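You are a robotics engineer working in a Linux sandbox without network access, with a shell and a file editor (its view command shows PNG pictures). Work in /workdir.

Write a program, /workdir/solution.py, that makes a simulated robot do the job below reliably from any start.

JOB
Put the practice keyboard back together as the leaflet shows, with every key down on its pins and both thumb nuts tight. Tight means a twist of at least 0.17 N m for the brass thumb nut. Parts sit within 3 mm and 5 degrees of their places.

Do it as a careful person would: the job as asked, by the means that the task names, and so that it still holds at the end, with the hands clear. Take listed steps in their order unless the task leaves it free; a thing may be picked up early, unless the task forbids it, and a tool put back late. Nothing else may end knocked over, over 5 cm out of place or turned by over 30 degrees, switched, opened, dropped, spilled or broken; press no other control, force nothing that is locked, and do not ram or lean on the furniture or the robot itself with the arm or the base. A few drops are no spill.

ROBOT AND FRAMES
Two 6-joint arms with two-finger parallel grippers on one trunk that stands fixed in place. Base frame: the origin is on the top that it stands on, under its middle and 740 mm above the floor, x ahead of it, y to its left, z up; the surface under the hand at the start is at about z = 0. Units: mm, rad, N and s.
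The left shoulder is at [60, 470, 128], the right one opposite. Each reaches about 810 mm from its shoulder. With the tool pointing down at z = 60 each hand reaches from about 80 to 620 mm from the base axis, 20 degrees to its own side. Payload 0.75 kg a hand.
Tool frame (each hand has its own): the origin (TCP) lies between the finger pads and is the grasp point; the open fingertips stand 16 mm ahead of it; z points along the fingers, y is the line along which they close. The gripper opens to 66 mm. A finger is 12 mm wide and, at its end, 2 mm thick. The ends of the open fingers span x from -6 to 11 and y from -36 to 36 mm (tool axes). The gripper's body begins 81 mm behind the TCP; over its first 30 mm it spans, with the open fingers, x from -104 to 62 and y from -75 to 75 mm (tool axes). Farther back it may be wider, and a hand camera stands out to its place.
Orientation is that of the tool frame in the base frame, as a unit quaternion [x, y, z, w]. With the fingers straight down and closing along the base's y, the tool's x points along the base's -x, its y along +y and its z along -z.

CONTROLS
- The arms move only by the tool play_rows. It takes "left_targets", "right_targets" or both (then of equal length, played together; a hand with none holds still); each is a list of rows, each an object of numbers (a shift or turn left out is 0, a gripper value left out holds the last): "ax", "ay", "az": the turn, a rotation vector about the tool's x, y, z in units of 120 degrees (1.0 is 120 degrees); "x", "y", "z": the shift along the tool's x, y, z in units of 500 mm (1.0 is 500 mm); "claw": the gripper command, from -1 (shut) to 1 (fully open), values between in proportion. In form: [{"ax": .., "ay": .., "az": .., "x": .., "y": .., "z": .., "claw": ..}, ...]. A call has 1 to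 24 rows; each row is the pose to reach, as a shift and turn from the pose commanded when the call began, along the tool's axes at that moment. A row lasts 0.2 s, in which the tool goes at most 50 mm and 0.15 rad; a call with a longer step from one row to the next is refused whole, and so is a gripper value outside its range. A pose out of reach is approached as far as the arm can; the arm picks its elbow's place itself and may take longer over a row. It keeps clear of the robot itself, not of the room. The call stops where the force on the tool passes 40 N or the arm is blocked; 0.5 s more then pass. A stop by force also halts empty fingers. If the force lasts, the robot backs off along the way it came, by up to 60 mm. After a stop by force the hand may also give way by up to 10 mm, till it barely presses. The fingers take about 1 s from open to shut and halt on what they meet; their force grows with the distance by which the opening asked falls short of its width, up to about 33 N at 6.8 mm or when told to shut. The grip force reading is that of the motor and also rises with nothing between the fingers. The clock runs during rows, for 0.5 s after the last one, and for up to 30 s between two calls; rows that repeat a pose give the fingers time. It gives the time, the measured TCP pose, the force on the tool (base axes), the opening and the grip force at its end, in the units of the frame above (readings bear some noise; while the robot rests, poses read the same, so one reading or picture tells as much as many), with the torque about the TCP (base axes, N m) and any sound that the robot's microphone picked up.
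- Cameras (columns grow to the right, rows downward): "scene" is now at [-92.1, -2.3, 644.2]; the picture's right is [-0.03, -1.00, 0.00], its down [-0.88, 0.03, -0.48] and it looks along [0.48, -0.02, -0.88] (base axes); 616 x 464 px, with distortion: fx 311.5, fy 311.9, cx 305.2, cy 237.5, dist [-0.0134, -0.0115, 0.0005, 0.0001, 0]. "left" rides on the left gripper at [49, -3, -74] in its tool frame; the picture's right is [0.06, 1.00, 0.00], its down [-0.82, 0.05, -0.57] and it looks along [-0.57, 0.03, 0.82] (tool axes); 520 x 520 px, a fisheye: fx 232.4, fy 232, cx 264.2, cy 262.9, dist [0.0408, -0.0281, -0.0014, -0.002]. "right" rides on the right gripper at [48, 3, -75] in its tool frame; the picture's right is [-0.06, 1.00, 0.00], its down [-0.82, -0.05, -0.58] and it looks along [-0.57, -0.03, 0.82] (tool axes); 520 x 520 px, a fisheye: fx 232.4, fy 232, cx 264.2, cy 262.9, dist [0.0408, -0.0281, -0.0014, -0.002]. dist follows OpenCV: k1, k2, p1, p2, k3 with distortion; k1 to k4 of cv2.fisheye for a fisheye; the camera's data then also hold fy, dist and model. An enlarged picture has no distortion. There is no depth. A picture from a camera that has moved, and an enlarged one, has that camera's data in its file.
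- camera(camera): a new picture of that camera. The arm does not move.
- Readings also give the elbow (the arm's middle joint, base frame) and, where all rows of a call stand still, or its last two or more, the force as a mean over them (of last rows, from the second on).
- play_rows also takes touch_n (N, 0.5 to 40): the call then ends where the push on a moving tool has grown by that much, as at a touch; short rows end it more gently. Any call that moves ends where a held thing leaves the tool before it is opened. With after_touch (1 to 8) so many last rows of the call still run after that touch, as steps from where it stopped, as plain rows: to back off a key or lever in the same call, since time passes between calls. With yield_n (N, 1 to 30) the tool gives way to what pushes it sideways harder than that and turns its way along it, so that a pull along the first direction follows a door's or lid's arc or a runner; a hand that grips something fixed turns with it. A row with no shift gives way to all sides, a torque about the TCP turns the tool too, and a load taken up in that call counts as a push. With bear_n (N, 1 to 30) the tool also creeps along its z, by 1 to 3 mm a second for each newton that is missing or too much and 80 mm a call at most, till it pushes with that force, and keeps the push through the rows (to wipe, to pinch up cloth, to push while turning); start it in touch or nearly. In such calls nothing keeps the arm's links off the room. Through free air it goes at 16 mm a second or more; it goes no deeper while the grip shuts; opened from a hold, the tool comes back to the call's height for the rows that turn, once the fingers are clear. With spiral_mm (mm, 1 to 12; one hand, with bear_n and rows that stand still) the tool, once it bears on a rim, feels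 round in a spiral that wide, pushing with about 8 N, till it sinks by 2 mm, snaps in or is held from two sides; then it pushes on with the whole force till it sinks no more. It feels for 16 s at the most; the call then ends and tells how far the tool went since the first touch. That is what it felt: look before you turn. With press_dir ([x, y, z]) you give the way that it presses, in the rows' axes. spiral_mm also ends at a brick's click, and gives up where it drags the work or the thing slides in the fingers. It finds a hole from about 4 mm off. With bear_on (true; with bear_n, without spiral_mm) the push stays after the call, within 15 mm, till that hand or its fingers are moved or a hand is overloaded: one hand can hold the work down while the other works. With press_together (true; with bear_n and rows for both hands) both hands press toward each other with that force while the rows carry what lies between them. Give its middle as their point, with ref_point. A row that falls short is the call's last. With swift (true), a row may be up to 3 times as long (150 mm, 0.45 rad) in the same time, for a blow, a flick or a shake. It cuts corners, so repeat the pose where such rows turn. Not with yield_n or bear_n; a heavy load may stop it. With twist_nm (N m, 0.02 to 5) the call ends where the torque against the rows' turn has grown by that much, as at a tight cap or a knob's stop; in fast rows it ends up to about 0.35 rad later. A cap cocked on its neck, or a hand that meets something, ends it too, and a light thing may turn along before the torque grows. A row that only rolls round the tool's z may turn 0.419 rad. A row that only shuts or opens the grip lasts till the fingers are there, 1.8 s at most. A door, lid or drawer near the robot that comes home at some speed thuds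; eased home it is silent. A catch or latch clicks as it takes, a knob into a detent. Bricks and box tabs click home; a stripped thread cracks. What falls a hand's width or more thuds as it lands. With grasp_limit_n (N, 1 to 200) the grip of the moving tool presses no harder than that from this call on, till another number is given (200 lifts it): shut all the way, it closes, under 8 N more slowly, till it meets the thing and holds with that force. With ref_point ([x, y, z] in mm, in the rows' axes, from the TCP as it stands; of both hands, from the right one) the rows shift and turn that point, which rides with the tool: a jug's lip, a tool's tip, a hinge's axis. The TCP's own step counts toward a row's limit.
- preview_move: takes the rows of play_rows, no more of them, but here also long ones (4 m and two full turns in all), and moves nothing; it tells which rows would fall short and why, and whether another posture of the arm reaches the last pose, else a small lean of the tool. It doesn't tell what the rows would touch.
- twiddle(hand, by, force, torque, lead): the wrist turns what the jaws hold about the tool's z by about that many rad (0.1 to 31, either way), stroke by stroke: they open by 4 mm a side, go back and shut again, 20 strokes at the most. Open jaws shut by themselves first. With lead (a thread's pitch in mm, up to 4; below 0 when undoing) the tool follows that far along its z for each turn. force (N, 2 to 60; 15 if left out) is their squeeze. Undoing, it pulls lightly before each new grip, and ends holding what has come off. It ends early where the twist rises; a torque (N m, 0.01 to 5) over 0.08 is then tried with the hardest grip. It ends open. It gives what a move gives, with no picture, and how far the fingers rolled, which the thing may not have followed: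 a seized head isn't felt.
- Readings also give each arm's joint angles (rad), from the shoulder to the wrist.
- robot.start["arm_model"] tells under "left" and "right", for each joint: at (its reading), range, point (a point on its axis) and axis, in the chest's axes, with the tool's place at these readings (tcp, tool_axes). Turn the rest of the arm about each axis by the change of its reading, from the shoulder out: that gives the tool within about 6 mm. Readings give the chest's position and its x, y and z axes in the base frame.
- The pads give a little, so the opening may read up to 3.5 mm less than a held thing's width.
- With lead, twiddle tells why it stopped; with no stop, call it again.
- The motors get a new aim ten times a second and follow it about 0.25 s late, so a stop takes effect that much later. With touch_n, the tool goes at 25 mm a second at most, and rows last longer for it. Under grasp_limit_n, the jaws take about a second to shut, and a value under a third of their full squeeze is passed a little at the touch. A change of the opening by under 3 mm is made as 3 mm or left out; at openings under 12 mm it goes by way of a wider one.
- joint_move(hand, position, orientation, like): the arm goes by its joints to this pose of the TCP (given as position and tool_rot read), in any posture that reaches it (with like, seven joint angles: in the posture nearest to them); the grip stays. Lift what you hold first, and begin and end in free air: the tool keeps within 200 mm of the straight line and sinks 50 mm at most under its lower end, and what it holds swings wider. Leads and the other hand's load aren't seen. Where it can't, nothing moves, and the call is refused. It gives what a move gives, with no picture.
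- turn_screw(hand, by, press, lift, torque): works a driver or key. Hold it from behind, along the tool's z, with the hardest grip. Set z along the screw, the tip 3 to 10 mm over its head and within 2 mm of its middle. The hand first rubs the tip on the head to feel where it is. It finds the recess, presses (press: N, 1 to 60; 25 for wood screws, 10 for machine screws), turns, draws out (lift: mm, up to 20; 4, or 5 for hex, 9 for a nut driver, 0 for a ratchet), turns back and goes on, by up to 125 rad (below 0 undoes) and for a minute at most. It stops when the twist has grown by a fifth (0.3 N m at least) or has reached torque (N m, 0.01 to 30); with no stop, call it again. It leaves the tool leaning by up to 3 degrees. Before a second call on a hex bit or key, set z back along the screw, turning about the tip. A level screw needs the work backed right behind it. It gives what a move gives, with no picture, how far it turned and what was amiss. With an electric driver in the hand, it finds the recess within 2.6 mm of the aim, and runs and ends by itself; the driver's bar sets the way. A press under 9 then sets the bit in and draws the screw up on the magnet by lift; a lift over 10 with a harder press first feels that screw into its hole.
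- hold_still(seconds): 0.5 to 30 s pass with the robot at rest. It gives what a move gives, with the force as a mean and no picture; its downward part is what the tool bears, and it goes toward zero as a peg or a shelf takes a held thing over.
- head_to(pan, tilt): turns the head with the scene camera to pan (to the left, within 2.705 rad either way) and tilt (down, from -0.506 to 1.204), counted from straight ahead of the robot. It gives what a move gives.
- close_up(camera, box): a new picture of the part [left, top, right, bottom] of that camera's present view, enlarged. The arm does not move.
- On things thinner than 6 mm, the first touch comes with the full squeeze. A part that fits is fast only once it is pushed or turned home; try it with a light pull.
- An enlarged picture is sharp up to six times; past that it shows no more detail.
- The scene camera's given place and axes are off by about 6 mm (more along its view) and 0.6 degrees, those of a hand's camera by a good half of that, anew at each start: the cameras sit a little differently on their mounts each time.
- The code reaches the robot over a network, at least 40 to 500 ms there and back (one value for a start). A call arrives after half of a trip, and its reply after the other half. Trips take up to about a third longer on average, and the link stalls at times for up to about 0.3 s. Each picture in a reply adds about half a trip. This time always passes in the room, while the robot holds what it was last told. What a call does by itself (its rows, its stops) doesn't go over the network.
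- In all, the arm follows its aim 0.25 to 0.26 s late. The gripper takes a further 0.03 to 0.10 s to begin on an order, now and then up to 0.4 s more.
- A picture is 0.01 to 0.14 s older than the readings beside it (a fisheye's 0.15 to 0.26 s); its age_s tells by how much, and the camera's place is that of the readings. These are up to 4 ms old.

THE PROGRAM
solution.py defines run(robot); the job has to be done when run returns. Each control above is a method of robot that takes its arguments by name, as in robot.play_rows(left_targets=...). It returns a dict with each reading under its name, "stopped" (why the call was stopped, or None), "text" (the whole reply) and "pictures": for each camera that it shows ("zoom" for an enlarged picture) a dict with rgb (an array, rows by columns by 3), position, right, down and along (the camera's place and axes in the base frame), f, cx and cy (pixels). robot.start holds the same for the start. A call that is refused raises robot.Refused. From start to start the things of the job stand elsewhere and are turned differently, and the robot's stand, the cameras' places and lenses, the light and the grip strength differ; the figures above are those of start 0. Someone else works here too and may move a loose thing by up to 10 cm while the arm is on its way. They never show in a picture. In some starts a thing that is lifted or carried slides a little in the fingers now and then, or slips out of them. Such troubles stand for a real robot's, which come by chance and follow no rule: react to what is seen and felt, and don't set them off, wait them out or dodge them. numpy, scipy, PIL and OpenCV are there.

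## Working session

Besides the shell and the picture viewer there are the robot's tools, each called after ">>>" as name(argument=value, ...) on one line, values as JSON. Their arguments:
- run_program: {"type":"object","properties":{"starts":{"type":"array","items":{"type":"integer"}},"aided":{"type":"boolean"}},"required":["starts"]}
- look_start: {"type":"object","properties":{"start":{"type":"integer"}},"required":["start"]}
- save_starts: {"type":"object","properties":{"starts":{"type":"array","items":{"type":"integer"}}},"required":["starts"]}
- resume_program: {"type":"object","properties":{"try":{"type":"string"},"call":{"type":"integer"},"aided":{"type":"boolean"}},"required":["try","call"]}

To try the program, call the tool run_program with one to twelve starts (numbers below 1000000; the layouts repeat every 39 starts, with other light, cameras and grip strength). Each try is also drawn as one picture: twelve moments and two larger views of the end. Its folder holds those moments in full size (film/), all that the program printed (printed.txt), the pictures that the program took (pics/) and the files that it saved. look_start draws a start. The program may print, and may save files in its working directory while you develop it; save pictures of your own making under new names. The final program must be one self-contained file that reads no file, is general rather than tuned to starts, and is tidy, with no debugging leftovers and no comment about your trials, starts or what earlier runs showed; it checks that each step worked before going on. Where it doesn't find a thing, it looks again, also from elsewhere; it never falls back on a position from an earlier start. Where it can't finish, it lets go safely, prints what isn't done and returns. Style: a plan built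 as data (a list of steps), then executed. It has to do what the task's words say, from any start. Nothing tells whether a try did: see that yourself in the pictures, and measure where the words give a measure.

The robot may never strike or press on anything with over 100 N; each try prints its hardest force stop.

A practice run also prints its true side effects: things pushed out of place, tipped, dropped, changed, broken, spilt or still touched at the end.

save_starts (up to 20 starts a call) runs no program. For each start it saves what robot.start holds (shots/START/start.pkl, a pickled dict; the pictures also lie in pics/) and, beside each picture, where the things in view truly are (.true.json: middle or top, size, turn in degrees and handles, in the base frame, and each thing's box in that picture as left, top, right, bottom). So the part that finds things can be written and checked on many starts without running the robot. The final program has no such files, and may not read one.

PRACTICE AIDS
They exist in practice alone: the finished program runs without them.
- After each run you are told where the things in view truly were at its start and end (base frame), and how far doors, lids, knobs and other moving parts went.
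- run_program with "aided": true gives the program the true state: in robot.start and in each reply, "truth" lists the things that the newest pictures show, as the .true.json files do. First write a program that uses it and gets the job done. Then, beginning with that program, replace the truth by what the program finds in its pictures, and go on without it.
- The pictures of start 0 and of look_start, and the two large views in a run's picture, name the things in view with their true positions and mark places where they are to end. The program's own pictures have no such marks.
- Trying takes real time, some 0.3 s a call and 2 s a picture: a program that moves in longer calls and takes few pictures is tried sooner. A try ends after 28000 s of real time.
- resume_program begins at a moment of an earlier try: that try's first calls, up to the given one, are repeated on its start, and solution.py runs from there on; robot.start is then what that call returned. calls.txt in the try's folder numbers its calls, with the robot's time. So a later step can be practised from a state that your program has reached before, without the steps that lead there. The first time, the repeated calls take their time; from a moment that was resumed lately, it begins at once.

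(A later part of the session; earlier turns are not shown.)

```bash
cd /workdir && ls src dev runs && wc -l src/* && cat build.sh && cat src/a_geom.py src/b_shape.py src/c_parts.py
```

```text
dev:
b.py
ba.py
ba2.py
ba3.py
ba4.py
base.py
c.py
cal1.py
cal2.py
d.py
debug.py
e1.py
e2.py
e3.py
found.py
grid.py
lib.py
pm.py
t1.py
tv.py
x0.py
x1.py
x10.py
x2.py
x3.py
x4.py
x5.py
x6.py
x7.py
x8.py
x9.py

runs:
002_start1
004_start1
005_start1
006_start1
007_start1
008_start1
009_start1
010_start1
011_start1
012_start1
013_start12
013_start35
014_start35
015_start0
015_start17
015_start2
015_start26
015_start28
015_start8
016_start12
017_start12
018_start12
019_start12
019_start35
019_start6
020_start1
020_start12
020_start35
021_start35
022_start35
023_start35
024_start35
025_start35
026_start35

src:
a_geom.py
b_shape.py
c_parts.py
cg_grip.py
d_fit.py
e_kin.py
f_find.py
g_arm.py
h_bench.py
i_route.py
j_skills.py
jk_seat.py
k_plan.py
  161 src/a_geom.py
  181 src/b_shape.py
  125 src/c_parts.py
   48 src/cg_grip.py
  162 src/d_fit.py
   79 src/e_kin.py
  194 src/f_find.py
  141 src/g_arm.py
  185 src/h_bench.py
  169 src/i_route.py
  154 src/j_skills.py
  126 src/jk_seat.py
   29 src/k_plan.py
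 1754 total
#!/bin/bash
# build.sh final | build.sh [extra dev file | python statement]
cd /workdir
if [ "$1" = final ]; then cat src/*.py | grep -v '# dbg$' | sed 's/  # fin$//' > solution.py
else (cat src/*.py | grep -v '# fin$'; cat dev/debug.py; for a in "$@"; do if [ -f "$a" ]; then cat "$a"; else echo "$a"; fi; done) > solution.py; fi
python -c "import ast;ast.parse(open('solution.py').read())" && wc -l solution.py
"""Reassembles the practice keyboard in the order of its leaflet.

Every part and the key frame are known as small solid models.  Their poses are
measured by fitting the models' edges to the pictures of the head and hand
cameras; the soft arms are steered by those measurements.
"""
from collections import namedtuple
from functools import cache
from itertools import product
from operator import itemgetter

import cv2
import numpy as np
from scipy.linalg import eigvalsh
from scipy.optimize import least_squares, linprog
from scipy.spatial.transform import Rotation

# ---------------------------------------------------------------- geometry

X, Y, Z = np.eye(3)
first = itemgetter(0)


def turn(axis, degrees=None):
    """Rotation matrix about an axis by degrees, or of a rotation vector in rad."""
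    vector = np.asarray(axis, float)
    if degrees is not None:
        vector = unit(vector) * np.radians(degrees)
    return cv2.Rodrigues(vector.reshape(3, 1).copy())[0]


def turn_vector(R):
    return Rotation.from_matrix(R).as_rotvec()


def unit(v):
    v = np.asarray(v, float)
    return v / np.maximum(np.linalg.norm(v, axis=-1, keepdims=True), 1e-12)


def pose(p=(0, 0, 0), R=None):
    T = np.eye(4)
    T[:3, 3] = p
    if R is not None:
        T[:3, :3] = R
    return T


def inv(T):
    return pose(-T[:3, :3].T @ T[:3, 3], T[:3, :3].T)


def apply(T, points):
    return np.asarray(points, float) @ T[:3, :3].T + T[:3, 3]


def shifted(T, by):
    return pose(T[:3, 3] + by, T[:3, :3])


def nudged(T, step, pivot):
    """T after a shift step[:3] and a turn step[3:] about the pivot."""
    R = turn(step[3:])
    return pose(R @ (T[:3, 3] - pivot) + pivot + step[:3], R @ T[:3, :3])


def step_between(A, B, pivot=None):
    """The step with which nudged() takes A to B."""
    pivot = A[:3, 3] if pivot is None else pivot
    D = B @ inv(A)
    return np.r_[apply(D, pivot) - pivot, turn_vector(D[:3, :3])]


def apart(A, B):
    """Distance in mm and angle in degrees between two poses."""
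    step = step_between(A, B)
    return np.linalg.norm(step[:3]), np.degrees(np.linalg.norm(step[3:]))


def blend(A, B, share):
    return nudged(A, step_between(A, B) * share, A[:3, 3])


def heading(v):
    return np.degrees(np.arctan2(v[1], v[0]))


def spread(mm, degrees):
    """Standard deviations of a pose: three shifts and three turns."""
    return np.r_[np.broadcast_to(mm, 3), np.radians(np.broadcast_to(degrees, 3))]


class View:
    """One picture with its lens, the pose of its camera and the grippers as they stood when it was taken."""

    def __init__(self, picture):
        axes = np.array([picture['right'], picture['down'], picture['along']], float).T
        u, _, vt = np.linalg.svd(axes)
        self.T, self.grippers = pose(picture['position'], u @ vt), []
        self.f = np.array([picture['f'], picture.get('fy', picture['f'])], float)
        self.c = np.array([picture['cx'], picture['cy']], float)
        self.model = picture.get('model')
        self.k = picture.get('dist')
        self.rgb = np.asarray(picture['rgb'])
        self.size = np.array(self.rgb.shape[1::-1])
        self.log = np.log(cv2.GaussianBlur(self.rgb.astype(np.float32), (0, 0), 0.7) + 14)

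    def _bend(self, r):
        k, r2 = self.k, r * r
        if self.model == 'fisheye':
            return 1 + r2 * (k[0] + r2 * (k[1] + r2 * (k[2] + r2 * k[3])))
        return 1 + r2 * (k[0] + r2 * k[1])

    def _skew(self, p):
        r2 = np.sum(p * p, -1, keepdims=True)
        t = np.array([self.k[3], self.k[2]])
        return 2 * p * (p @ t)[..., None] + r2 * t

    def project(self, points):
        q = (np.asarray(points, float) - self.T[:3, 3]) @ self.T[:3, :3]
        if self.model == 'fisheye':
            r = np.hypot(q[..., 0], q[..., 1])
            angle = np.minimum(np.arctan2(r, q[..., 2]), 1.5)
            p = q[..., :2] * (angle * self._bend(angle) / np.maximum(r, 1e-9))[..., None]
        else:
            p = np.clip(q[..., :2] / np.maximum(q[..., 2:], 1e-3), -20, 20)
            if self.model:
                r = np.minimum(np.linalg.norm(p, axis=-1), 1.6)
                p = p * self._bend(r)[..., None] + self._skew(p)
        return p * self.f + self.c

    def rays(self, pixels):
        bent = (np.asarray(pixels, float) - self.c) / self.f
        p = bent
        if self.model:
            for _ in range(6):
                r = np.minimum(np.linalg.norm(p, axis=-1), 1.5)
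                p = (bent if self.model == 'fisheye' else bent - self._skew(p)) / self._bend(r)[..., None]
        if self.model == 'fisheye':
            angle = np.linalg.norm(p, axis=-1, keepdims=True)
            d = np.concatenate([unit(p) * np.sin(angle), np.cos(angle)], -1)
        else:
            d = unit(np.concatenate([p, np.ones_like(p[..., :1])], -1))
        return d @ self.T[:3, :3].T

    def on_level(self, pixels, z):
        d = self.rays(pixels)
        return self.T[:3, 3] + d * ((z - self.T[2, 3]) / np.minimum(d[..., 2:], -1e-3))

    def shows(self, pixels, margin=2):
        inside = np.all((pixels > margin) & (pixels < self.size - 1 - margin), -1)
        if self.model == 'fisheye':
            inside &= np.linalg.norm(pixels - self.c, axis=-1) < self.size[0] / 2 - 6 - margin
        return inside

    def colours(self, pixels):
        """Log colours at pixels of shape (n, m, 2)."""
        grid = np.asarray(pixels, np.float32)
        return cv2.remap(self.log, grid[..., 0], grid[..., 1], cv2.INTER_LINEAR, borderMode=cv2.BORDER_REPLICATE)


# ------------------------------------------------------------ solid models

PAINT = {
    'wood': (201, 180, 137), 'ivory': (232, 229, 219), 'ebony': (49, 48, 49), 'lead': (150, 152, 156),
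    'hole': (60, 48, 30), 'pit': (32, 20, 16), 'walnut': (103, 77, 66), 'felt': (135, 56, 58), 'green': (54, 79, 61),
    'brass': (150, 117, 55), 'steel': (130, 92, 78), 'mat': (110, 110, 110), 'table': (182, 156, 116),
    'crimson': (137, 63, 66), 'dowel': (185, 150, 112), 'robot': (44, 44, 45), 'paper': (190, 188, 184),
    'red': (179, 110, 107), 'orange': (219, 156, 126), 'yellow': (227, 204, 125), 'leaf': (116, 152, 118),
    'teal': (110, 160, 158), 'blue': (110, 127, 176), 'purple': (146, 132, 168), 'pink': (221, 158, 177),
}
SIDE_SHADE = 0.52

Solid = namedtuple('Solid', 'corners round top side sharp')


def box(x, y, z, top, side=None, sharp=1.0, taper=None):
    """A block between the limits x, y and z; taper gives other limits x and y at its upper end.

    sharp weighs its edges in a fit.
    """
    ends = ((x, y), taper or (x, y))
    corners = [[[(sorted(ends[k][0])[i], sorted(ends[k][1])[j], z[k]) for k in (0, 1)] for j in (0, 1)] for i in (0, 1)]
    return Solid(np.array(corners, float), False, top, side or top, sharp)


def rod(x, y, radius, z, top, side=None, sharp=1.0):
    """An upright cylinder."""
    return box((x - radius, x + radius), (y - radius, y + radius), z, top, side, sharp)._replace(round=True)


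def within(corners, share):
    """Points at these shares of the way through a block, along each of its axes."""
    weights = np.stack([1 - share, share], -1)
    return np.einsum('ni,nj,nk,ijkc->nc', *weights.transpose(1, 0, 2), corners)


class Shape:
    """Blocks and upright cylinders, with sample points along their edges."""

    def __init__(self, solids):
        self.solids = solids
        corners = np.array([s.corners for s in solids])
        self.round = np.array([s.round for s in solids])
        self.paint = np.array([[PAINT[s.side], PAINT[s.top]] for s in solids], float)
        self.sharp = np.array([s.sharp for s in solids])
        self.centre = corners.mean((1, 2, 3))
        self.radius = (corners[:, 1, 0, 0, 0] - corners[:, 0, 0, 0, 0]) / 2
        faces = np.stack([corners.take(end, axis).reshape(-1, 4, 3) for axis in (1, 2, 3) for end in (0, 1)], 1)
        normals = unit(np.cross(faces[:, :, 3] - faces[:, :, 0], faces[:, :, 2] - faces[:, :, 1]))
        self.normals = normals * np.sign(np.sum(normals * (faces.mean(2) - self.centre[:, None]), 2))[..., None]
        self.levels = np.sum(self.normals * faces.mean(2), 2)
        self.low, self.high = corners.min((1, 2, 3)), corners.max((1, 2, 3))
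        self.bounds = np.array([self.low.min(0), self.high.max(0)])
        self.corners = np.array([[self.bounds[i, 0], self.bounds[j, 1], self.bounds[k, 2]]
                                 for i in (0, 1) for j in (0, 1) for k in (0, 1)])
        self.middle = self.bounds.mean(0)
        rows = [row for i in range(len(solids)) if solids[i].sharp for row in self._edge_samples(i)]
        self.owner, self.edge, self.points, self.along, self.face_a, self.face_b = (
            map(np.array, zip(*rows)) if rows else [None] * 6)

    def _edge_samples(self, i):
        corners = self.solids[i].corners
        size = np.ptp(corners.reshape(8, 3), axis=0)
        ends = (1,) if size[2] < 0.3 else (0, 1)
        if self.round[i]:
            count = int(max(10, size[0] * 2))
            for a in np.arange(count) * 2 * np.pi / count:
                out = np.array([np.cos(a), np.sin(a), 0])
                for e in ends:
                    point = self.centre[i] + self.radius[i] * out + (e - 0.5) * size[2] * Z
                    yield i, 12 + e, point, np.cross(Z, out), out, (2 * e - 1) * Z
            for height in np.arange(0.75, size[2], 1.5):
                yield from ((i, 14 + e, self.centre[i] + (height - size[2] / 2) * Z, Z, 0 * Z, 0 * Z) for e in (0, 1))
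            return
        for axis in np.flatnonzero(size >= 1):
            b, c = (axis + 1) % 3, (axis + 2) % 3
            count = int(np.clip(size[axis] / 1.2, 3, 12 + size[axis] / 3))
            for e, (sb, sc) in enumerate(((0, 0), (0, 1), (1, 0), (1, 1))):
                share = np.zeros((count, 3))
                share[:, axis], share[:, b], share[:, c] = (np.arange(count) + 0.8) / (count + 0.6), sb, sc
                if axis == 2 or share[0, 2] in ends:
                    points = within(corners, share)
                    along, one, two = unit(points[1] - points[0]), self.normals[i, 2 * b + sb], self.normals[i, 2 * c + sc]
                    yield from ((i, 4 * axis + e, point, along, one, two) for point in points)

    def edge_points(self, eye):
        """Edge samples as seen from eye, and which of them face it."""
        points = self.points.copy()
        sight = eye - points
        facing = (np.sum(sight * self.face_a, 1) > 0) | (np.sum(sight * self.face_b, 1) > 0)
        rim = np.flatnonzero(self.edge >= 14)
        radius = self.radius[self.owner[rim]]
        flat = sight[rim] * [1, 1, 0]
        cos = np.minimum(radius / np.maximum(np.linalg.norm(flat, axis=1), 1e-6), 1)
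        sin = np.sqrt(1 - cos ** 2) * (2 * self.edge[rim] - 29)
        points[rim] += radius[:, None] * (cos[:, None] * unit(flat) + sin[:, None] * np.cross(Z, unit(flat)))
        facing[rim] = cos < 0.5
        return points, facing

    def skin(self, spacing):
        """Points all over the surface."""
        found = []
        for solid in self.solids:
            size = np.ptp(solid.corners.reshape(8, 3), axis=0)
            if size[2] > 0.3:
                share = np.stack(np.meshgrid(*(np.linspace(0, 1, int(s / spacing) + 2) for s in size)), -1).reshape(-1, 3)
                share = share[(np.abs(share - 0.5) == 0.5).any(1)]
                if solid.round:
                    share[:, :2] = 0.5 + (share[:, :2] - 0.5) / np.maximum(1, 2 * np.hypot(*(share[:, :2] - 0.5).T))[:, None]
                found.append(within(solid.corners, share))
        return np.vstack(found)

    def patches(self, spacing):
        """Points on the outside of the shape, with their normals and the names of their paints."""
        found = []
        for axis in range(3):
            lines = [np.linspace(lo, hi, 2 * int((hi - lo) / spacing + 1) + 1)[1::2] for lo, hi in self.bounds.T]
            lines[axis] = self.middle[axis]
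            grid = np.stack(np.meshgrid(*lines), -1).reshape(-1, 3)
            for eye in self.middle + 1e4 * np.outer((1, -1), np.eye(3)[axis]):
                rays = unit(grid - eye)
                depth, solid, normal = self.hit(eye, rays)
                found += [(eye + d * ray, n, self.solids[i].top if n[2] > 0.9 else self.solids[i].side)
                          for d, ray, i, n in zip(depth, rays, solid, normal) if d < np.inf]
        return [np.array(column) for column in zip(*found)]

    def distance(self, points, far=25.0):
        """How far each point lies outside the shape, negative inside; exact before a face, and at most far."""
        result = np.full(len(points), far)
        near = np.flatnonzero(np.all((points > self.bounds[0] - far) & (points < self.bounds[1] + far), 1))
        if len(near):
            p = points[near]
            close = np.all((self.low < p.max(0) + far) & (self.high > p.min(0) - far), 1)
            over = self.normals[close].transpose(1, 0, 2) @ p.T - self.levels[close].T[..., None]
            rods = close & self.round
            over[:4, self.round[close]] = np.linalg.norm(p[:, :2] - self.centre[rods, None, :2], axis=2) - self.radius[rods, None]
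            result[near] = over.max(0).min(0, initial=far)
        return result

    def hit(self, eye, rays):
        """Distance, solid and face normal where each ray first meets the shape."""
        depth, solid, normal = np.full(len(rays), np.inf), np.zeros(len(rays), int), np.zeros((len(rays), 3))
        slope = 1 / np.where(np.abs(rays) < 1e-9, 1e-9, rays)
        a, b = (self.bounds[0] - eye) * slope, (self.bounds[1] - eye) * slope
        near = np.flatnonzero(np.maximum(np.minimum(a, b).max(1), 0) < np.maximum(a, b).min(1))
        if not len(near):
            return depth, solid, normal
        d = rays[near]
        pace = self.normals.transpose(1, 0, 2) @ d.T
        pace[np.abs(pace) < 1e-9] = 1e-9
        t = (self.levels - self.normals @ eye).T[..., None] / pace
        enter, leave = np.where(pace < 0, t, -np.inf), np.where(pace > 0, t, np.inf)
        if self.round.any():
            centre = self.centre[self.round, :2] - eye[:2]
            flat = np.maximum(np.sum(d[:, :2] ** 2, 1), 1e-12)
            closest = centre @ d[:, :2].T / flat
            room = closest ** 2 - (np.sum(centre ** 2, 1) - self.radius[self.round] ** 2)[:, None] / flat
            half = np.where(room > 0, np.sqrt(np.abs(room)), -1)
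            enter[:4, self.round], leave[:4, self.round] = closest - half, closest + half
        t = enter.max(0)
        t[(t >= leave.min(0)) | (t <= 0)] = np.inf
        nearest, rows = t.argmin(0), np.arange(len(near))
        depth[near], solid[near] = t[nearest, rows], nearest
        normal[near] = self.normals[nearest, enter[:, nearest, rows].argmax(0)]
        return depth, solid, normal


def trace(world, eye, rays):
    """Distance, body, solid and log colour of what each ray meets in a list of (shape, pose)."""
    depth = np.full(len(rays), np.inf)
    body, solid = np.full(len(rays), -1), np.zeros(len(rays), int)
    colour = np.tile(np.array(PAINT['table'], float), (len(rays), 1))
    for index, (shape, T) in enumerate(world):
        t, which, normal = shape.hit(apply(inv(T), eye), rays @ T[:3, :3])
        won = np.flatnonzero(t < depth)
        depth[won], body[won], solid[won] = t[won], index, which[won]
        light = SIDE_SHADE + (1 - SIDE_SHADE) * np.clip(normal[won] @ T[2, :3], 0, 1)
        colour[won] = shape.paint[which[won], (normal[won, 2] > 0.9).astype(int)] * light[:, None]
    return depth, body, solid, np.log(colour + 14)


# --------------------------------------------------------------- the parts
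# The frame's origin lies on the table under the middle of the balance pin row; its x runs from the
# key fronts to the key tails and its y toward the low notes.  A key's origin is the lower end of its
# balance hole, any other part's the middle of its underside; x runs along each part.

PITCH = 23.5
TAILS = ([PITCH + PITCH * 3 / 5 * (4.5 - i) for i in range(5)]
         + [PITCH - PITCH * 4 / 7 * (i + 0.5) for i in range(7)] + [-3.5 * PITCH])
WHITE_NOTES, BLACK_NOTES = (0, 2, 4, 5, 7, 9, 11, 12), (1, 3, 6, 8, 10)
DOTS = ('red', 'orange', 'yellow', 'leaf', 'teal', 'blue', 'purple', 'pink')
MAT_TOP, BASE_TOP, KEY_SEAT, KEY_HEIGHT, PIN_TOP = 8.0, 27.3, 39.8, 20.0, 77.5
SIDE_Y, CHEEK_X, DOWEL_TOP, SLAT_X, SLOT_TOP = 106.8, -67.0, 56.0, -135.8, 43.5
STUD_X, POST_TOP, STUD_TOP, RAIL_HEIGHT, NUT_HEIGHT = 29.7, 64.5, 89.0, 11.8, 15.7


def frame_shape():
    solids = [box((-145.4, 96.3), (-121.5, 121.5), (13.3, BASE_TOP), 'walnut', sharp=0.4),
              box((-135, 86), (-111, 111), (0, 13.3), 'pit', sharp=0),
              box((-124, -53.5), (-94.1, 94.1), (BASE_TOP, 31), 'felt'),
              box((-3.9, 6.1), (-94, 94), (BASE_TOP, KEY_SEAT - 0.4), 'wood'),
              box((70.1, 90.1), (-94, 94), (BASE_TOP, 39.3), 'green')]
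    solids += [rod(0, y, 1.6, (KEY_SEAT, PIN_TOP - 1.5), 'steel', sharp=0.4) for y in TAILS]
    solids += [rod(-104, (3.5 - i) * PITCH, 1.6, (31, 45), 'steel', sharp=0.2) for i in range(8)]
    solids += [rod(-66, TAILS[note], 1.6, (31, 45), 'steel', sharp=0.2) for note in BLACK_NOTES]
    for s in (1, -1):
        wall, end = sorted((97.4 * s, 111.5 * s)), sorted((106 * s, 111.5 * s))
        solids += [rod(STUD_X, s * SIDE_Y, 5.65, (BASE_TOP, POST_TOP), 'brass'),
                   rod(STUD_X, s * SIDE_Y, 2.75, (POST_TOP, STUD_TOP), 'brass'),
                   rod(CHEEK_X - 36, s * SIDE_Y, 3, (BASE_TOP, DOWEL_TOP - 2), 'dowel'),
                   rod(CHEEK_X + 36, s * SIDE_Y, 3, (BASE_TOP, DOWEL_TOP - 2), 'dowel'),
                   box((SLAT_X - 7.4, SLAT_X - 4.5), wall, (BASE_TOP, SLOT_TOP), 'brass', sharp=0.6),
                   box((SLAT_X + 4.5, SLAT_X + 7.4), wall, (BASE_TOP, SLOT_TOP), 'brass', sharp=0.6),
                   box((SLAT_X - 4.5, SLAT_X + 4.5), end, (BASE_TOP, SLOT_TOP), 'brass', sharp=0.6)]
    return Shape(solids)


def key_tail(half, start):
    return [box((start, 92), (-half, half), (0, KEY_HEIGHT), 'wood'),
            box((-3.05, 3.05), (-2.22, 2.22), (KEY_HEIGHT, KEY_HEIGHT + 0.02), 'hole', sharp=2),
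            box((-3.05, 3.05), (-2.22, 2.22), (-0.02, 0), 'hole', sharp=2),
            box((62.3, 89.7), (-4.85, 4.85), (KEY_HEIGHT, 26.6), 'lead', sharp=0.25)]


def white_key_shape(index):
    note = WHITE_NOTES[index]
    head = (3.5 - index) * PITCH - TAILS[note]
    half = ((PITCH if note == 12 else PITCH * 3 / 5 if note < 5 else PITCH * 4 / 7) - 1) / 2
    return Shape(key_tail(half, -10.1) + [
        box((-80, -10.1), (-half, half), (0, KEY_HEIGHT), 'ivory', 'wood'),
        box((-128, -80), (head - 11.25, head + 11.25), (0, KEY_HEIGHT), 'ivory', 'wood'),
        rod(-110.1, head, 8.35, (KEY_HEIGHT, KEY_HEIGHT + 0.05), DOTS[index], sharp=2)])


def black_key_shape():
    return Shape(key_tail(6.2, -12) + [
        box((-78, -12), (-6.2, 6.2), (0, 10.8), 'wood'),
        box((-78, -12), (-6.2, 6.2), (10.8, KEY_HEIGHT), 'ebony'),
        box((-78, -12), (-6.2, 6.2), (KEY_HEIGHT, 31.2), 'ebony', sharp=0.6, taper=((-71.3, -12.7), (-5.1, 5.1)))])


def bored(solids, holes, radius):
    """Solids with dark through holes at these x."""
    top = solids[0].corners[..., 2].max()
    return Shape(solids + [rod(x, 0, radius, z, 'pit', sharp=2) for x in holes for z in ((top, top + 0.02), (-0.02, 0))])


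FRAME = frame_shape()
WHITE_KEYS = [white_key_shape(i) for i in range(8)]
BLACK_KEY = black_key_shape()
CHEEK = bored([box((-59, 59), (-11, 11), (0, 34), 'walnut')], (-36, 36), 3.45)
SLAT = Shape([box((-105, 105), (-4, 4), (0, 26), 'walnut')])
RAIL = bored([box((-118.2, 118.2), (-9, 9), (0, RAIL_HEIGHT), 'crimson')], (-SIDE_Y, SIDE_Y), 3.4)
MAT = Shape([box((-172, 172), (-429.5, 429.5), (0, MAT_TOP), 'mat', 'wood')])
TRAY = Shape([box((x, x + 2), (-111, 111), (MAT_TOP, 13), 'wood', sharp=0) for x in (-161, -146)])
LEAFLET = Shape([box((0, 170), (-211, 211), (0, 268), 'paper', sharp=0, taper=((149, 160), (-211, 211)))])
NUT = bored([rod(0, 0, 11.7, (4, NUT_HEIGHT), 'brass'), rod(0, 0, 7.1, (0, 4), 'brass')], (0,), 2.95)


class Kind:
    """One sort of part: its model, where and how deep the fingers may take it, and the turns that leave it alike."""

    def __init__(self, name, shape, stations=(), depths=(), alike=(), spacing=6, turn_step=4):
        self.name, self.shape, self.stations, self.depths, self.turn_step = name, shape, stations, depths, turn_step
        self.round = shape.round[0]
        self.alike = [pose(shape.middle, R) @ pose(-shape.middle) for R in (np.eye(3), *alike)]
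        self.patches, self.skin = shape.patches(spacing), shape.skin(spacing)
        names, counts = np.unique(self.patches[2], return_counts=True)
        self.paints = names[counts > 0.08 * counts.sum()]


HALF_TURNS = [turn(axis, 180) for axis in (Z, X, Y)]
NUT_TURNS = [turn(Z, a) for a in range(30, 360, 30)]
KEY_FRAME = Kind('key frame', FRAME, spacing=12, turn_step=6)
KEYS = [Kind(f'white key {name}', shape, (-40, -28, -62, 25, 45), (12, 7))
        for name, shape in zip(('C', 'D', 'E', 'F', 'G', 'A', 'B', 'top C'), WHITE_KEYS)]
BLACK = Kind('black key', BLACK_KEY, (-40, -28, -62, 25, 45), (8.5,))
CHEEKS = Kind('cheek', CHEEK, (0, -18, 18, -36, 36), (12, 8), HALF_TURNS, turn_step=6)
FRONT_SLAT = Kind('front slat', SLAT, (0, -25, 25, -50, 50), (12, 6), HALF_TURNS, turn_step=3)
RED_RAIL = Kind('red rail', RAIL, (0, -25, 25, -50, 50), (8,), HALF_TURNS, turn_step=3)
NUTS = Kind('thumb nut', NUT, (0,), (8,), NUT_TURNS, spacing=2.5, turn_step=15)

# Where a part belongs in the frame; the points of its underside that meet its pins, dowels, slots or studs, and how
# high above its place they do so; how far off it may then be, in mm, and how hard it may be pushed, in N.
Place = namedtuple('Place', 'name kind pose guides entry play press')


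def key_place(kind, note, name=None):
    guides = np.outer((0, -66 if note in BLACK_NOTES else -104), X)
    return Place(name or kind.name, kind, pose((0, TAILS[note], KEY_SEAT)), guides, PIN_TOP - KEY_SEAT, 0.9, 1.5)


WHITE_PLACES = [key_place(kind, note) for kind, note in zip(KEYS, WHITE_NOTES)]
BLACK_PLACES = [key_place(BLACK, note, f'black key {name} sharp') for note, name in zip(BLACK_NOTES, 'CDFGA')]
SIDES = (('left', SIDE_Y), ('right', -SIDE_Y))
CHEEK_PLACES = [Place(f'{side} cheek', CHEEKS, pose((CHEEK_X, y, BASE_TOP)), np.outer((-36, 36), X), DOWEL_TOP - BASE_TOP, 0.6, 4)
                for side, y in SIDES]
SLAT_PLACE = Place('front slat', FRONT_SLAT, pose((SLAT_X, 0, BASE_TOP), turn(Z, 90)), np.outer((-102, 102), X),
                   SLOT_TOP - BASE_TOP, 0.7, 3)
RAIL_PLACE = Place('red rail', RED_RAIL, pose((STUD_X, 0, POST_TOP), turn(Z, 90)), np.outer((-SIDE_Y, SIDE_Y), X),
                   STUD_TOP - POST_TOP, 0.8, 3)
NUT_PLACES = [Place(f'{side} thumb nut', NUTS, pose((STUD_X, y, POST_TOP + RAIL_HEIGHT)), np.zeros((1, 3)),
                    STUD_TOP - POST_TOP - RAIL_HEIGHT, 0.5, 3) for side, y in SIDES]
PLACES = WHITE_PLACES + BLACK_PLACES + CHEEK_PLACES + [SLAT_PLACE, RAIL_PLACE] + NUT_PLACES
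```

```bash
cd /workdir && cat src/cg_grip.py src/d_fit.py src/e_kin.py
```

```text
# -------------------------------------------------------------- the gripper
# In the tool frame.  A finger's origin lies on the tool's axis when the fingers are shut.

TIP = np.array([2.5, 0.0, 16.0])
OPEN = 66.0


def finger_shape(s):
    tip, mid, root = (((x0, x1), (s * y0, s * y1)) for x0, x1, y0, y1 in
                      ((-3, 8, 0.5, 2.6), (-22, 17.7, 5, 24), (-31, 28, 6, 31)))
    return Shape([box(*mid, (-34, 16), 'robot', taper=tip),
                  box(*root, (-52, -34), 'robot', sharp=0, taper=mid),
                  box(*root, (-84, -52), 'robot', sharp=0)])


FINGERS = {s: finger_shape(s) for s in (1, -1)}
PALM = Shape([box((-32, 32), (-76, 76), (-112, -81), 'robot', sharp=0),
              box((-106, -30), (-26, 26), (-142, -88), 'robot', sharp=0),
              box((-32, 32), (-32, 32), (-215, -112), 'robot', sharp=0)])
LENS = Shape([box((30, 64), (-13, 13), (-102, -74), 'robot', sharp=0)])
FINGER_SKIN = {s: np.vstack([shape.skin(12), shape.skin(3)[shape.skin(3)[:, 2] > -6]]) for s, shape in FINGERS.items()}
PALM_SKIN = np.vstack([PALM.skin(20), LENS.skin(13)])
STAND = Shape([rod(0, 0, 53, (0, 30), 'robot', sharp=0),
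               box((-36, 36), (-36, 36), (30, 400), 'robot', sharp=0, taper=((-110, -40), (-30, 30))),
               rod(60, 470, 108, (0, 25), 'robot', sharp=0), rod(60, -470, 108, (0, 25), 'robot', sharp=0),
               rod(60, 470, 72, (25, 170), 'robot', sharp=0), rod(60, -470, 72, (25, 170), 'robot', sharp=0)])


def gripper(T, gap):
    """The bodies of a gripper at the pose T."""
    return [(FINGERS[s], T @ pose(s * gap / 2 * Y)) for s in (1, -1)] + [(PALM, T), (LENS, T)]


def gripper_skin(gap):
    return np.vstack([FINGER_SKIN[s] + s * gap / 2 * Y for s in (1, -1)] + [PALM_SKIN])


def clearance(points, bodies, far=25.0):
    """Least distance, up to far, from these points to the bodies and the table."""
    low, high = points.min(0) - far, points.max(0) + far
    least = min(far, points[:, 2].min())
    for shape, T in bodies:
        corners = apply(T, shape.corners)
        if np.all(corners.min(0) < high) and np.all(corners.max(0) > low):
            least = min(least, shape.distance(apply(inv(T), points), far).min())
    return least


# ------------------------------------------------------------ edge fitting

RANDOM = np.random.default_rng(0)
DARK = np.log(70)


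class Edges:
    """The edge samples that one view should show of the world's first bodies, with the contrast across each."""

    def __init__(self, view, world, bodies, pitch=5.0, limit=900):
        self.view = view
        eye = view.T[:3, 3]
        found = []
        for index, (shape, T) in enumerate(world[:bodies]):
            points, facing = shape.edge_points(apply(inv(T), eye))
            pixels = view.project(apply(T, points))
            keep = np.flatnonzero(facing & view.shows(pixels, 4))
            cell = (pixels[keep] // pitch).astype(np.int64)
            tag = ((shape.owner[keep] * 16 + shape.edge[keep]) * 512 + cell[:, 0]) * 512 + cell[:, 1]
            keep = keep[np.unique(tag, return_index=True)[1]]
            found.append((np.full(len(keep), index), keep, shape.owner[keep], apply(T, points[keep]),
                          shape.along[keep] @ T[:3, :3].T, shape.sharp[shape.owner[keep]]))
        body, sample, owner, points, along, sharp = (np.concatenate(column) for column in zip(*found))
        keep = np.sort(RANDOM.permutation(len(body))[:3 * limit])
        body, sample, owner, points, along, sharp = (c[keep] for c in (body, sample, owner, points, along, sharp))
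        pixels = view.project(points)
        tangent = unit(view.project(points + 0.2 * along) - pixels)
        normal = tangent[:, ::-1] * [-1, 1]
        sides = view.rays(np.concatenate([pixels - 1.2 * normal, pixels + 1.2 * normal]))
        depth, met, solid, colour = (a.reshape(2, len(body), *a.shape[1:]) for a in trace(world, eye, sides))
        distance = np.linalg.norm(points - eye, axis=1)
        slack = 1.0 + 5 * distance / view.f[0]
        own = (met == body) & (solid == owner)
        contrast = colour[1] - colour[0]
        strength = np.linalg.norm(contrast, axis=1)
        good = own.any(0) & (own | (depth > distance - slack)).all(0) & (depth > distance - 3 * slack).all(0) & (strength > 0.2)
        keep = np.flatnonzero(good)
        keep = np.sort(keep[RANDOM.permutation(len(keep))[:limit]])
        self.body, self.sample, self.points, self.pixels = body[keep], sample[keep], points[keep], pixels[keep]
        sharp = sharp * np.where(colour.max((0, 2)) < DARK, 0.1, 1)
        self.tangent, self.normal, self.sharp = tangent[keep], normal[keep], sharp[keep]
        self.contrast, self.strength = unit(contrast[keep]), strength[keep]
        self.scale = distance[keep] / view.f[0]
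        self.slope = np.stack([np.sum((view.project(self.points + 0.1 * axis) - self.pixels) * self.normal, 1) * 10
                               for axis in np.eye(3)], 1)

    def __len__(self):
        return len(self.body)

    def jacobian(self, pivot):
        """Pixels that each sample moves across its edge for a step of its body."""
        return np.hstack([self.slope, np.cross(self.points - pivot, self.slope)])

    def profiles(self, reach):
        """Contrast of the expected kind at each whole pixel across each edge, out to reach."""
        if not len(self):
            return np.zeros((0, 2 * reach + 1))
        offsets = np.arange(-reach - 1, reach + 2)
        line = self.pixels[:, None] + offsets[None, :, None] * self.normal[:, None]
        colours = sum(self.view.colours(line + t * self.tangent[:, None]) for t in (-1.3, 0, 1.3)) / 3
        change = colours[:, 2:] - colours[:, :-2]
        along = np.maximum(np.einsum('nsc,nc->ns', change, self.contrast), 0)
        likeness = along / (np.linalg.norm(change, axis=2) + 1e-3)
        return along * likeness ** 2 * self.view.shows(line[:, 1:-1], 1)

    def support(self, profiles):
        """Profiles as a share, from 0 to 1, of a convincing edge."""
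        return 1 - np.exp(-(profiles / (0.05 + 0.1 * self.strength[:, None])) ** 1.5)

    def match(self, reach):
        """Offset in pixels to the picture's edge at each sample, and how convincing it is."""
        profiles = self.profiles(reach + 1)
        left, mid, right = profiles[:, :-2], profiles[:, 1:-1], profiles[:, 2:]
        offsets = np.arange(-reach, reach + 1)
        merit = np.sqrt(mid) * ((mid >= left) & (mid > right)) / (1 + (offsets / (0.6 * reach)) ** 2)
        rows, best = np.arange(len(self)), merit.argmax(1)
        a, b, c = left[rows, best], mid[rows, best], right[rows, best]
        fine = np.clip(0.5 * (c - a) / np.maximum(2 * b - a - c, 1e-6), -0.5, 0.5)
        return offsets[best] + fine, self.support(b[:, None])[:, 0] * (merit[rows, best] > 0)


def search_step(edge_sets, pivot, sigma, rounds=6, count=500):
    """The step within the spread sigma that lays most samples on edges, by a shrinking random search."""
    J = np.vstack([e.jacobian(pivot) for e in edge_sets]) * sigma
    reach = int(np.clip(2.5 * np.percentile(np.linalg.norm(J, axis=1), 80), 4, 70))
    support = np.vstack([e.support(e.profiles(reach)) * e.sharp[:, None] for e in edge_sets]).astype(np.float32)
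    support[:, [0, -1]] = 0
    base = np.arange(len(J))[:, None] * support.shape[1]
    steps, width = np.zeros((1, 6)), 1.0
    for _ in range(rounds):
        blur = max(0.7, 0.1 * reach * width)
        soft = cv2.GaussianBlur(cv2.dilate(support, np.ones((1, 2 * int(blur / 2) + 1))), (2 * int(2.5 * blur) + 1, 1), blur)
        parents = steps[RANDOM.integers(len(steps), size=count)]
        steps = np.vstack([steps, parents + width * RANDOM.normal(size=(count, 6))])
        at = np.clip(np.rint(J @ steps.T) + reach, 0, 2 * reach).astype(int)
        merit = soft.ravel()[base + at].mean(0)
        merit *= 1 - 0.006 * np.sum(steps ** 2, 1)
        steps = steps[np.argsort(-merit)[:12]]
        width *= 0.52
    return steps[0] * sigma


Fit = namedtuple('Fit', 'motion score count')


def fit(views, moved, still, sigma, pivot, searches=1, limit=700, reaches=(5, 3, 2, 2)):
    """The motion that lays the edges of the moved bodies, taken as one, on those of the pictures.

    sigma is the spread of that motion about the pivot.  The score is the share of the edges that were found; that of
    a single part is low as well if those edges leave it free to slide or turn some way.
    """
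    total = np.zeros(6)

    def edges_now(most):
        placed = [(shape, nudged(T, total, pivot)) for shape, T in moved] + still
        return [e for e in (Edges(view, placed + view.grippers, len(moved), limit=most) for view in views) if len(e)]

    def advanced(step):
        return np.r_[total[:3] + step[:3], turn_vector(turn(step[3:]) @ turn(total[3:]))]

    score, count = 0.0, 0
    for attempt in range(searches):
        sets = edges_now(min(limit, 400 // len(views)))
        if sets:
            total = advanced(search_step(sets, pivot + total[:3], sigma * 0.4 ** attempt))
    for reach in reaches:
        sets = edges_now(limit)
        if not sets:
            break
        J = np.vstack([e.jacobian(pivot + total[:3]) for e in sets])
        offset, belief = (np.concatenate(c) for c in zip(*(e.match(reach) for e in sets)))
        sharp = np.concatenate([e.sharp for e in sets])
        noise = np.concatenate([np.hypot(0.45, 0.12 / e.scale) for e in sets])
        step = np.zeros(6)
        for tolerance in (0.7 * reach, 0.4 * reach, 0.25 * reach, 0.25 * reach):
            miss = offset - J @ step
            weight = sharp * belief / (1 + (miss / np.maximum(tolerance, noise)) ** 2) ** 2 / noise ** 2 / 6
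            information = J.T @ (J * weight[:, None]) + np.diag(sigma ** -2.0)
            step = np.linalg.solve(information, J.T @ (weight * offset) - total / sigma ** 2)
        total = advanced(step)
        miss = offset - J @ step
        found = belief * np.exp(-0.5 * (miss / (2 * noise)) ** 2)
        score = np.sum(sharp * found) / np.sum(sharp)
        if len(moved) == 1 and moved[0][0] not in (FRAME, MAT):
            told, offered = (J.T @ (J * (share * sharp / noise ** 2 / 6)[:, None]) + np.diag(spread(2, 4) ** -2) for share in (found, 1))
            score = min(score, 0.12 + 2.5 * eigvalsh(told, offered)[0])
        count = len(J)
    return Fit(nudged(np.eye(4), total, pivot), score, count)


def best_fit(views, moved, still, sigma, pivot, enough, tries):
    """The best of up to so many fits, each with a search of its own; ends at a score that is enough."""
    best = Fit(np.eye(4), 0.0, 0)
    for attempt in range(tries):
        result = fit(views, moved, still, sigma * (1 + 0.25 * attempt), pivot, searches=2 + (attempt > 0))
        if result.count >= 12 and result.score > best.score:
            best = result
        if best.score > enough:
            break
    return best


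# -------------------------------------------------------------- kinematics

JOINTS = [0, 1, 3, 4, 5, 6]
DOWN = np.diag([-1.0, 1.0, -1.0])


def about_y(angle):
    c, s = np.cos(angle), np.sin(angle)
    return np.array([[c, 0, s], [0, 1, 0], [-s, 0, c]])


def about_z(angle):
    c, s = np.cos(angle), np.sin(angle)
    return np.array([[c, -s, 0], [s, c, 0], [0, 0, 1]])


class Chain:
    """Kinematics of one arm as its motors read it: waist, shoulder, elbow, forearm roll, wrist and roll."""

    def __init__(self, start, side):
        model = start['arm_model'][side]
        points, at = np.array(model['point'])[JOINTS], np.array(model['at'])[JOINTS]
        self.side, self.sign = side, 1 if side == 'left' else -1
        self.range = np.array(model['range'])[JOINTS]
        self.shoulder = points[1] + start['chest position']
        self.upper, self.fore, self.hand = np.linalg.norm(np.diff([*points[[1, 2, 4]], model['tcp']], axis=0), axis=1)
        rise = points[2] - points[1]
        self.crook = np.arctan2(rise @ about_z(-self.sign * at[0])[:, 0], rise[2]) - at[1]

    def forward(self, q):
        """The tool's pose, and the points and axes of the joints."""
        waist = about_z(-self.sign * q[0])
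        elbow = self.shoulder + self.upper * (waist @ about_y(q[1] + self.crook))[:, 2]
        fore = waist @ about_y(q[1] + q[2]) @ about_z(-self.sign * q[3])
        wrist = elbow + self.fore * fore[:, 2]
        R = fore @ about_y(q[4]) @ about_z(-self.sign * q[5])
        points = np.array([self.shoulder, self.shoulder, elbow, wrist, wrist, wrist])
        axes = np.array([-self.sign * Z, waist[:, 1], waist[:, 1], -self.sign * fore[:, 2], fore[:, 1], -self.sign * R[:, 2]])
        return pose(wrist + self.hand * R[:, 2], R), points, axes

    def pose(self, q):
        return self.forward(q)[0]

    def jacobian(self, q):
        T, points, axes = self.forward(q)
        return T, np.vstack([np.cross(axes, T[:3, 3] - points).T, axes.T])

    def solve(self, T, near=None):
        """Joint angles for a tool pose with the elbow up and the wrist bent down, or None beyond reach."""
        to_wrist = T[:3, 3] - self.hand * T[:3, 2] - self.shoulder
        span = np.linalg.norm(to_wrist)
        cos = (span ** 2 - self.upper ** 2 - self.fore ** 2) / (2 * self.upper * self.fore)
        if abs(cos) > 1:
            return None
        bend, swing = np.arccos(cos), np.arctan2(to_wrist[1], to_wrist[0])
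        lean = np.arccos(to_wrist[2] / span) - np.arctan2(self.fore * np.sin(bend), self.upper + self.fore * cos)
        W = (about_z(swing) @ about_y(lean + bend)).T @ T[:3, :3]
        q = np.array([-self.sign * swing, lean - self.crook, bend + self.crook, -self.sign * np.arctan2(W[1, 2], W[0, 2]),
                      np.arccos(np.clip(W[2, 2], -1, 1)), -self.sign * np.arctan2(W[2, 1], -W[2, 0])])
        if near is not None:
            q[[3, 5]] += 2 * np.pi * np.rint((near - q)[[3, 5]] / (2 * np.pi))
        return q

    def room(self, q):
        """How far in rad the joints are from a limit, a straight elbow or a straight wrist."""
        if q is None:
            return -1.0
        return min(np.min(q - self.range[:, 0]), np.min(self.range[:, 1] - q), q[2] - self.crook, q[4] - 0.15)

    def angles(self, reply):
        """Joint angles from a reading, sharpened by the finer reading of the tool's place."""
        q = np.array(reply[self.side + '_joint angles'])[JOINTS]
        T, J = self.jacobian(q)
        seen = pose(reply[self.side + '_position'], Rotation.from_quat(reply[self.side + '_tool_rot']).as_matrix())
        weight = np.r_[[1 / 0.1] * 3, [1 / 0.0007] * 3]
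        A = np.vstack([J * weight[:, None], np.eye(6) / 0.0004])
        return q + np.linalg.lstsq(A, np.r_[step_between(T, seen) * weight, np.zeros(6)], rcond=None)[0]
```

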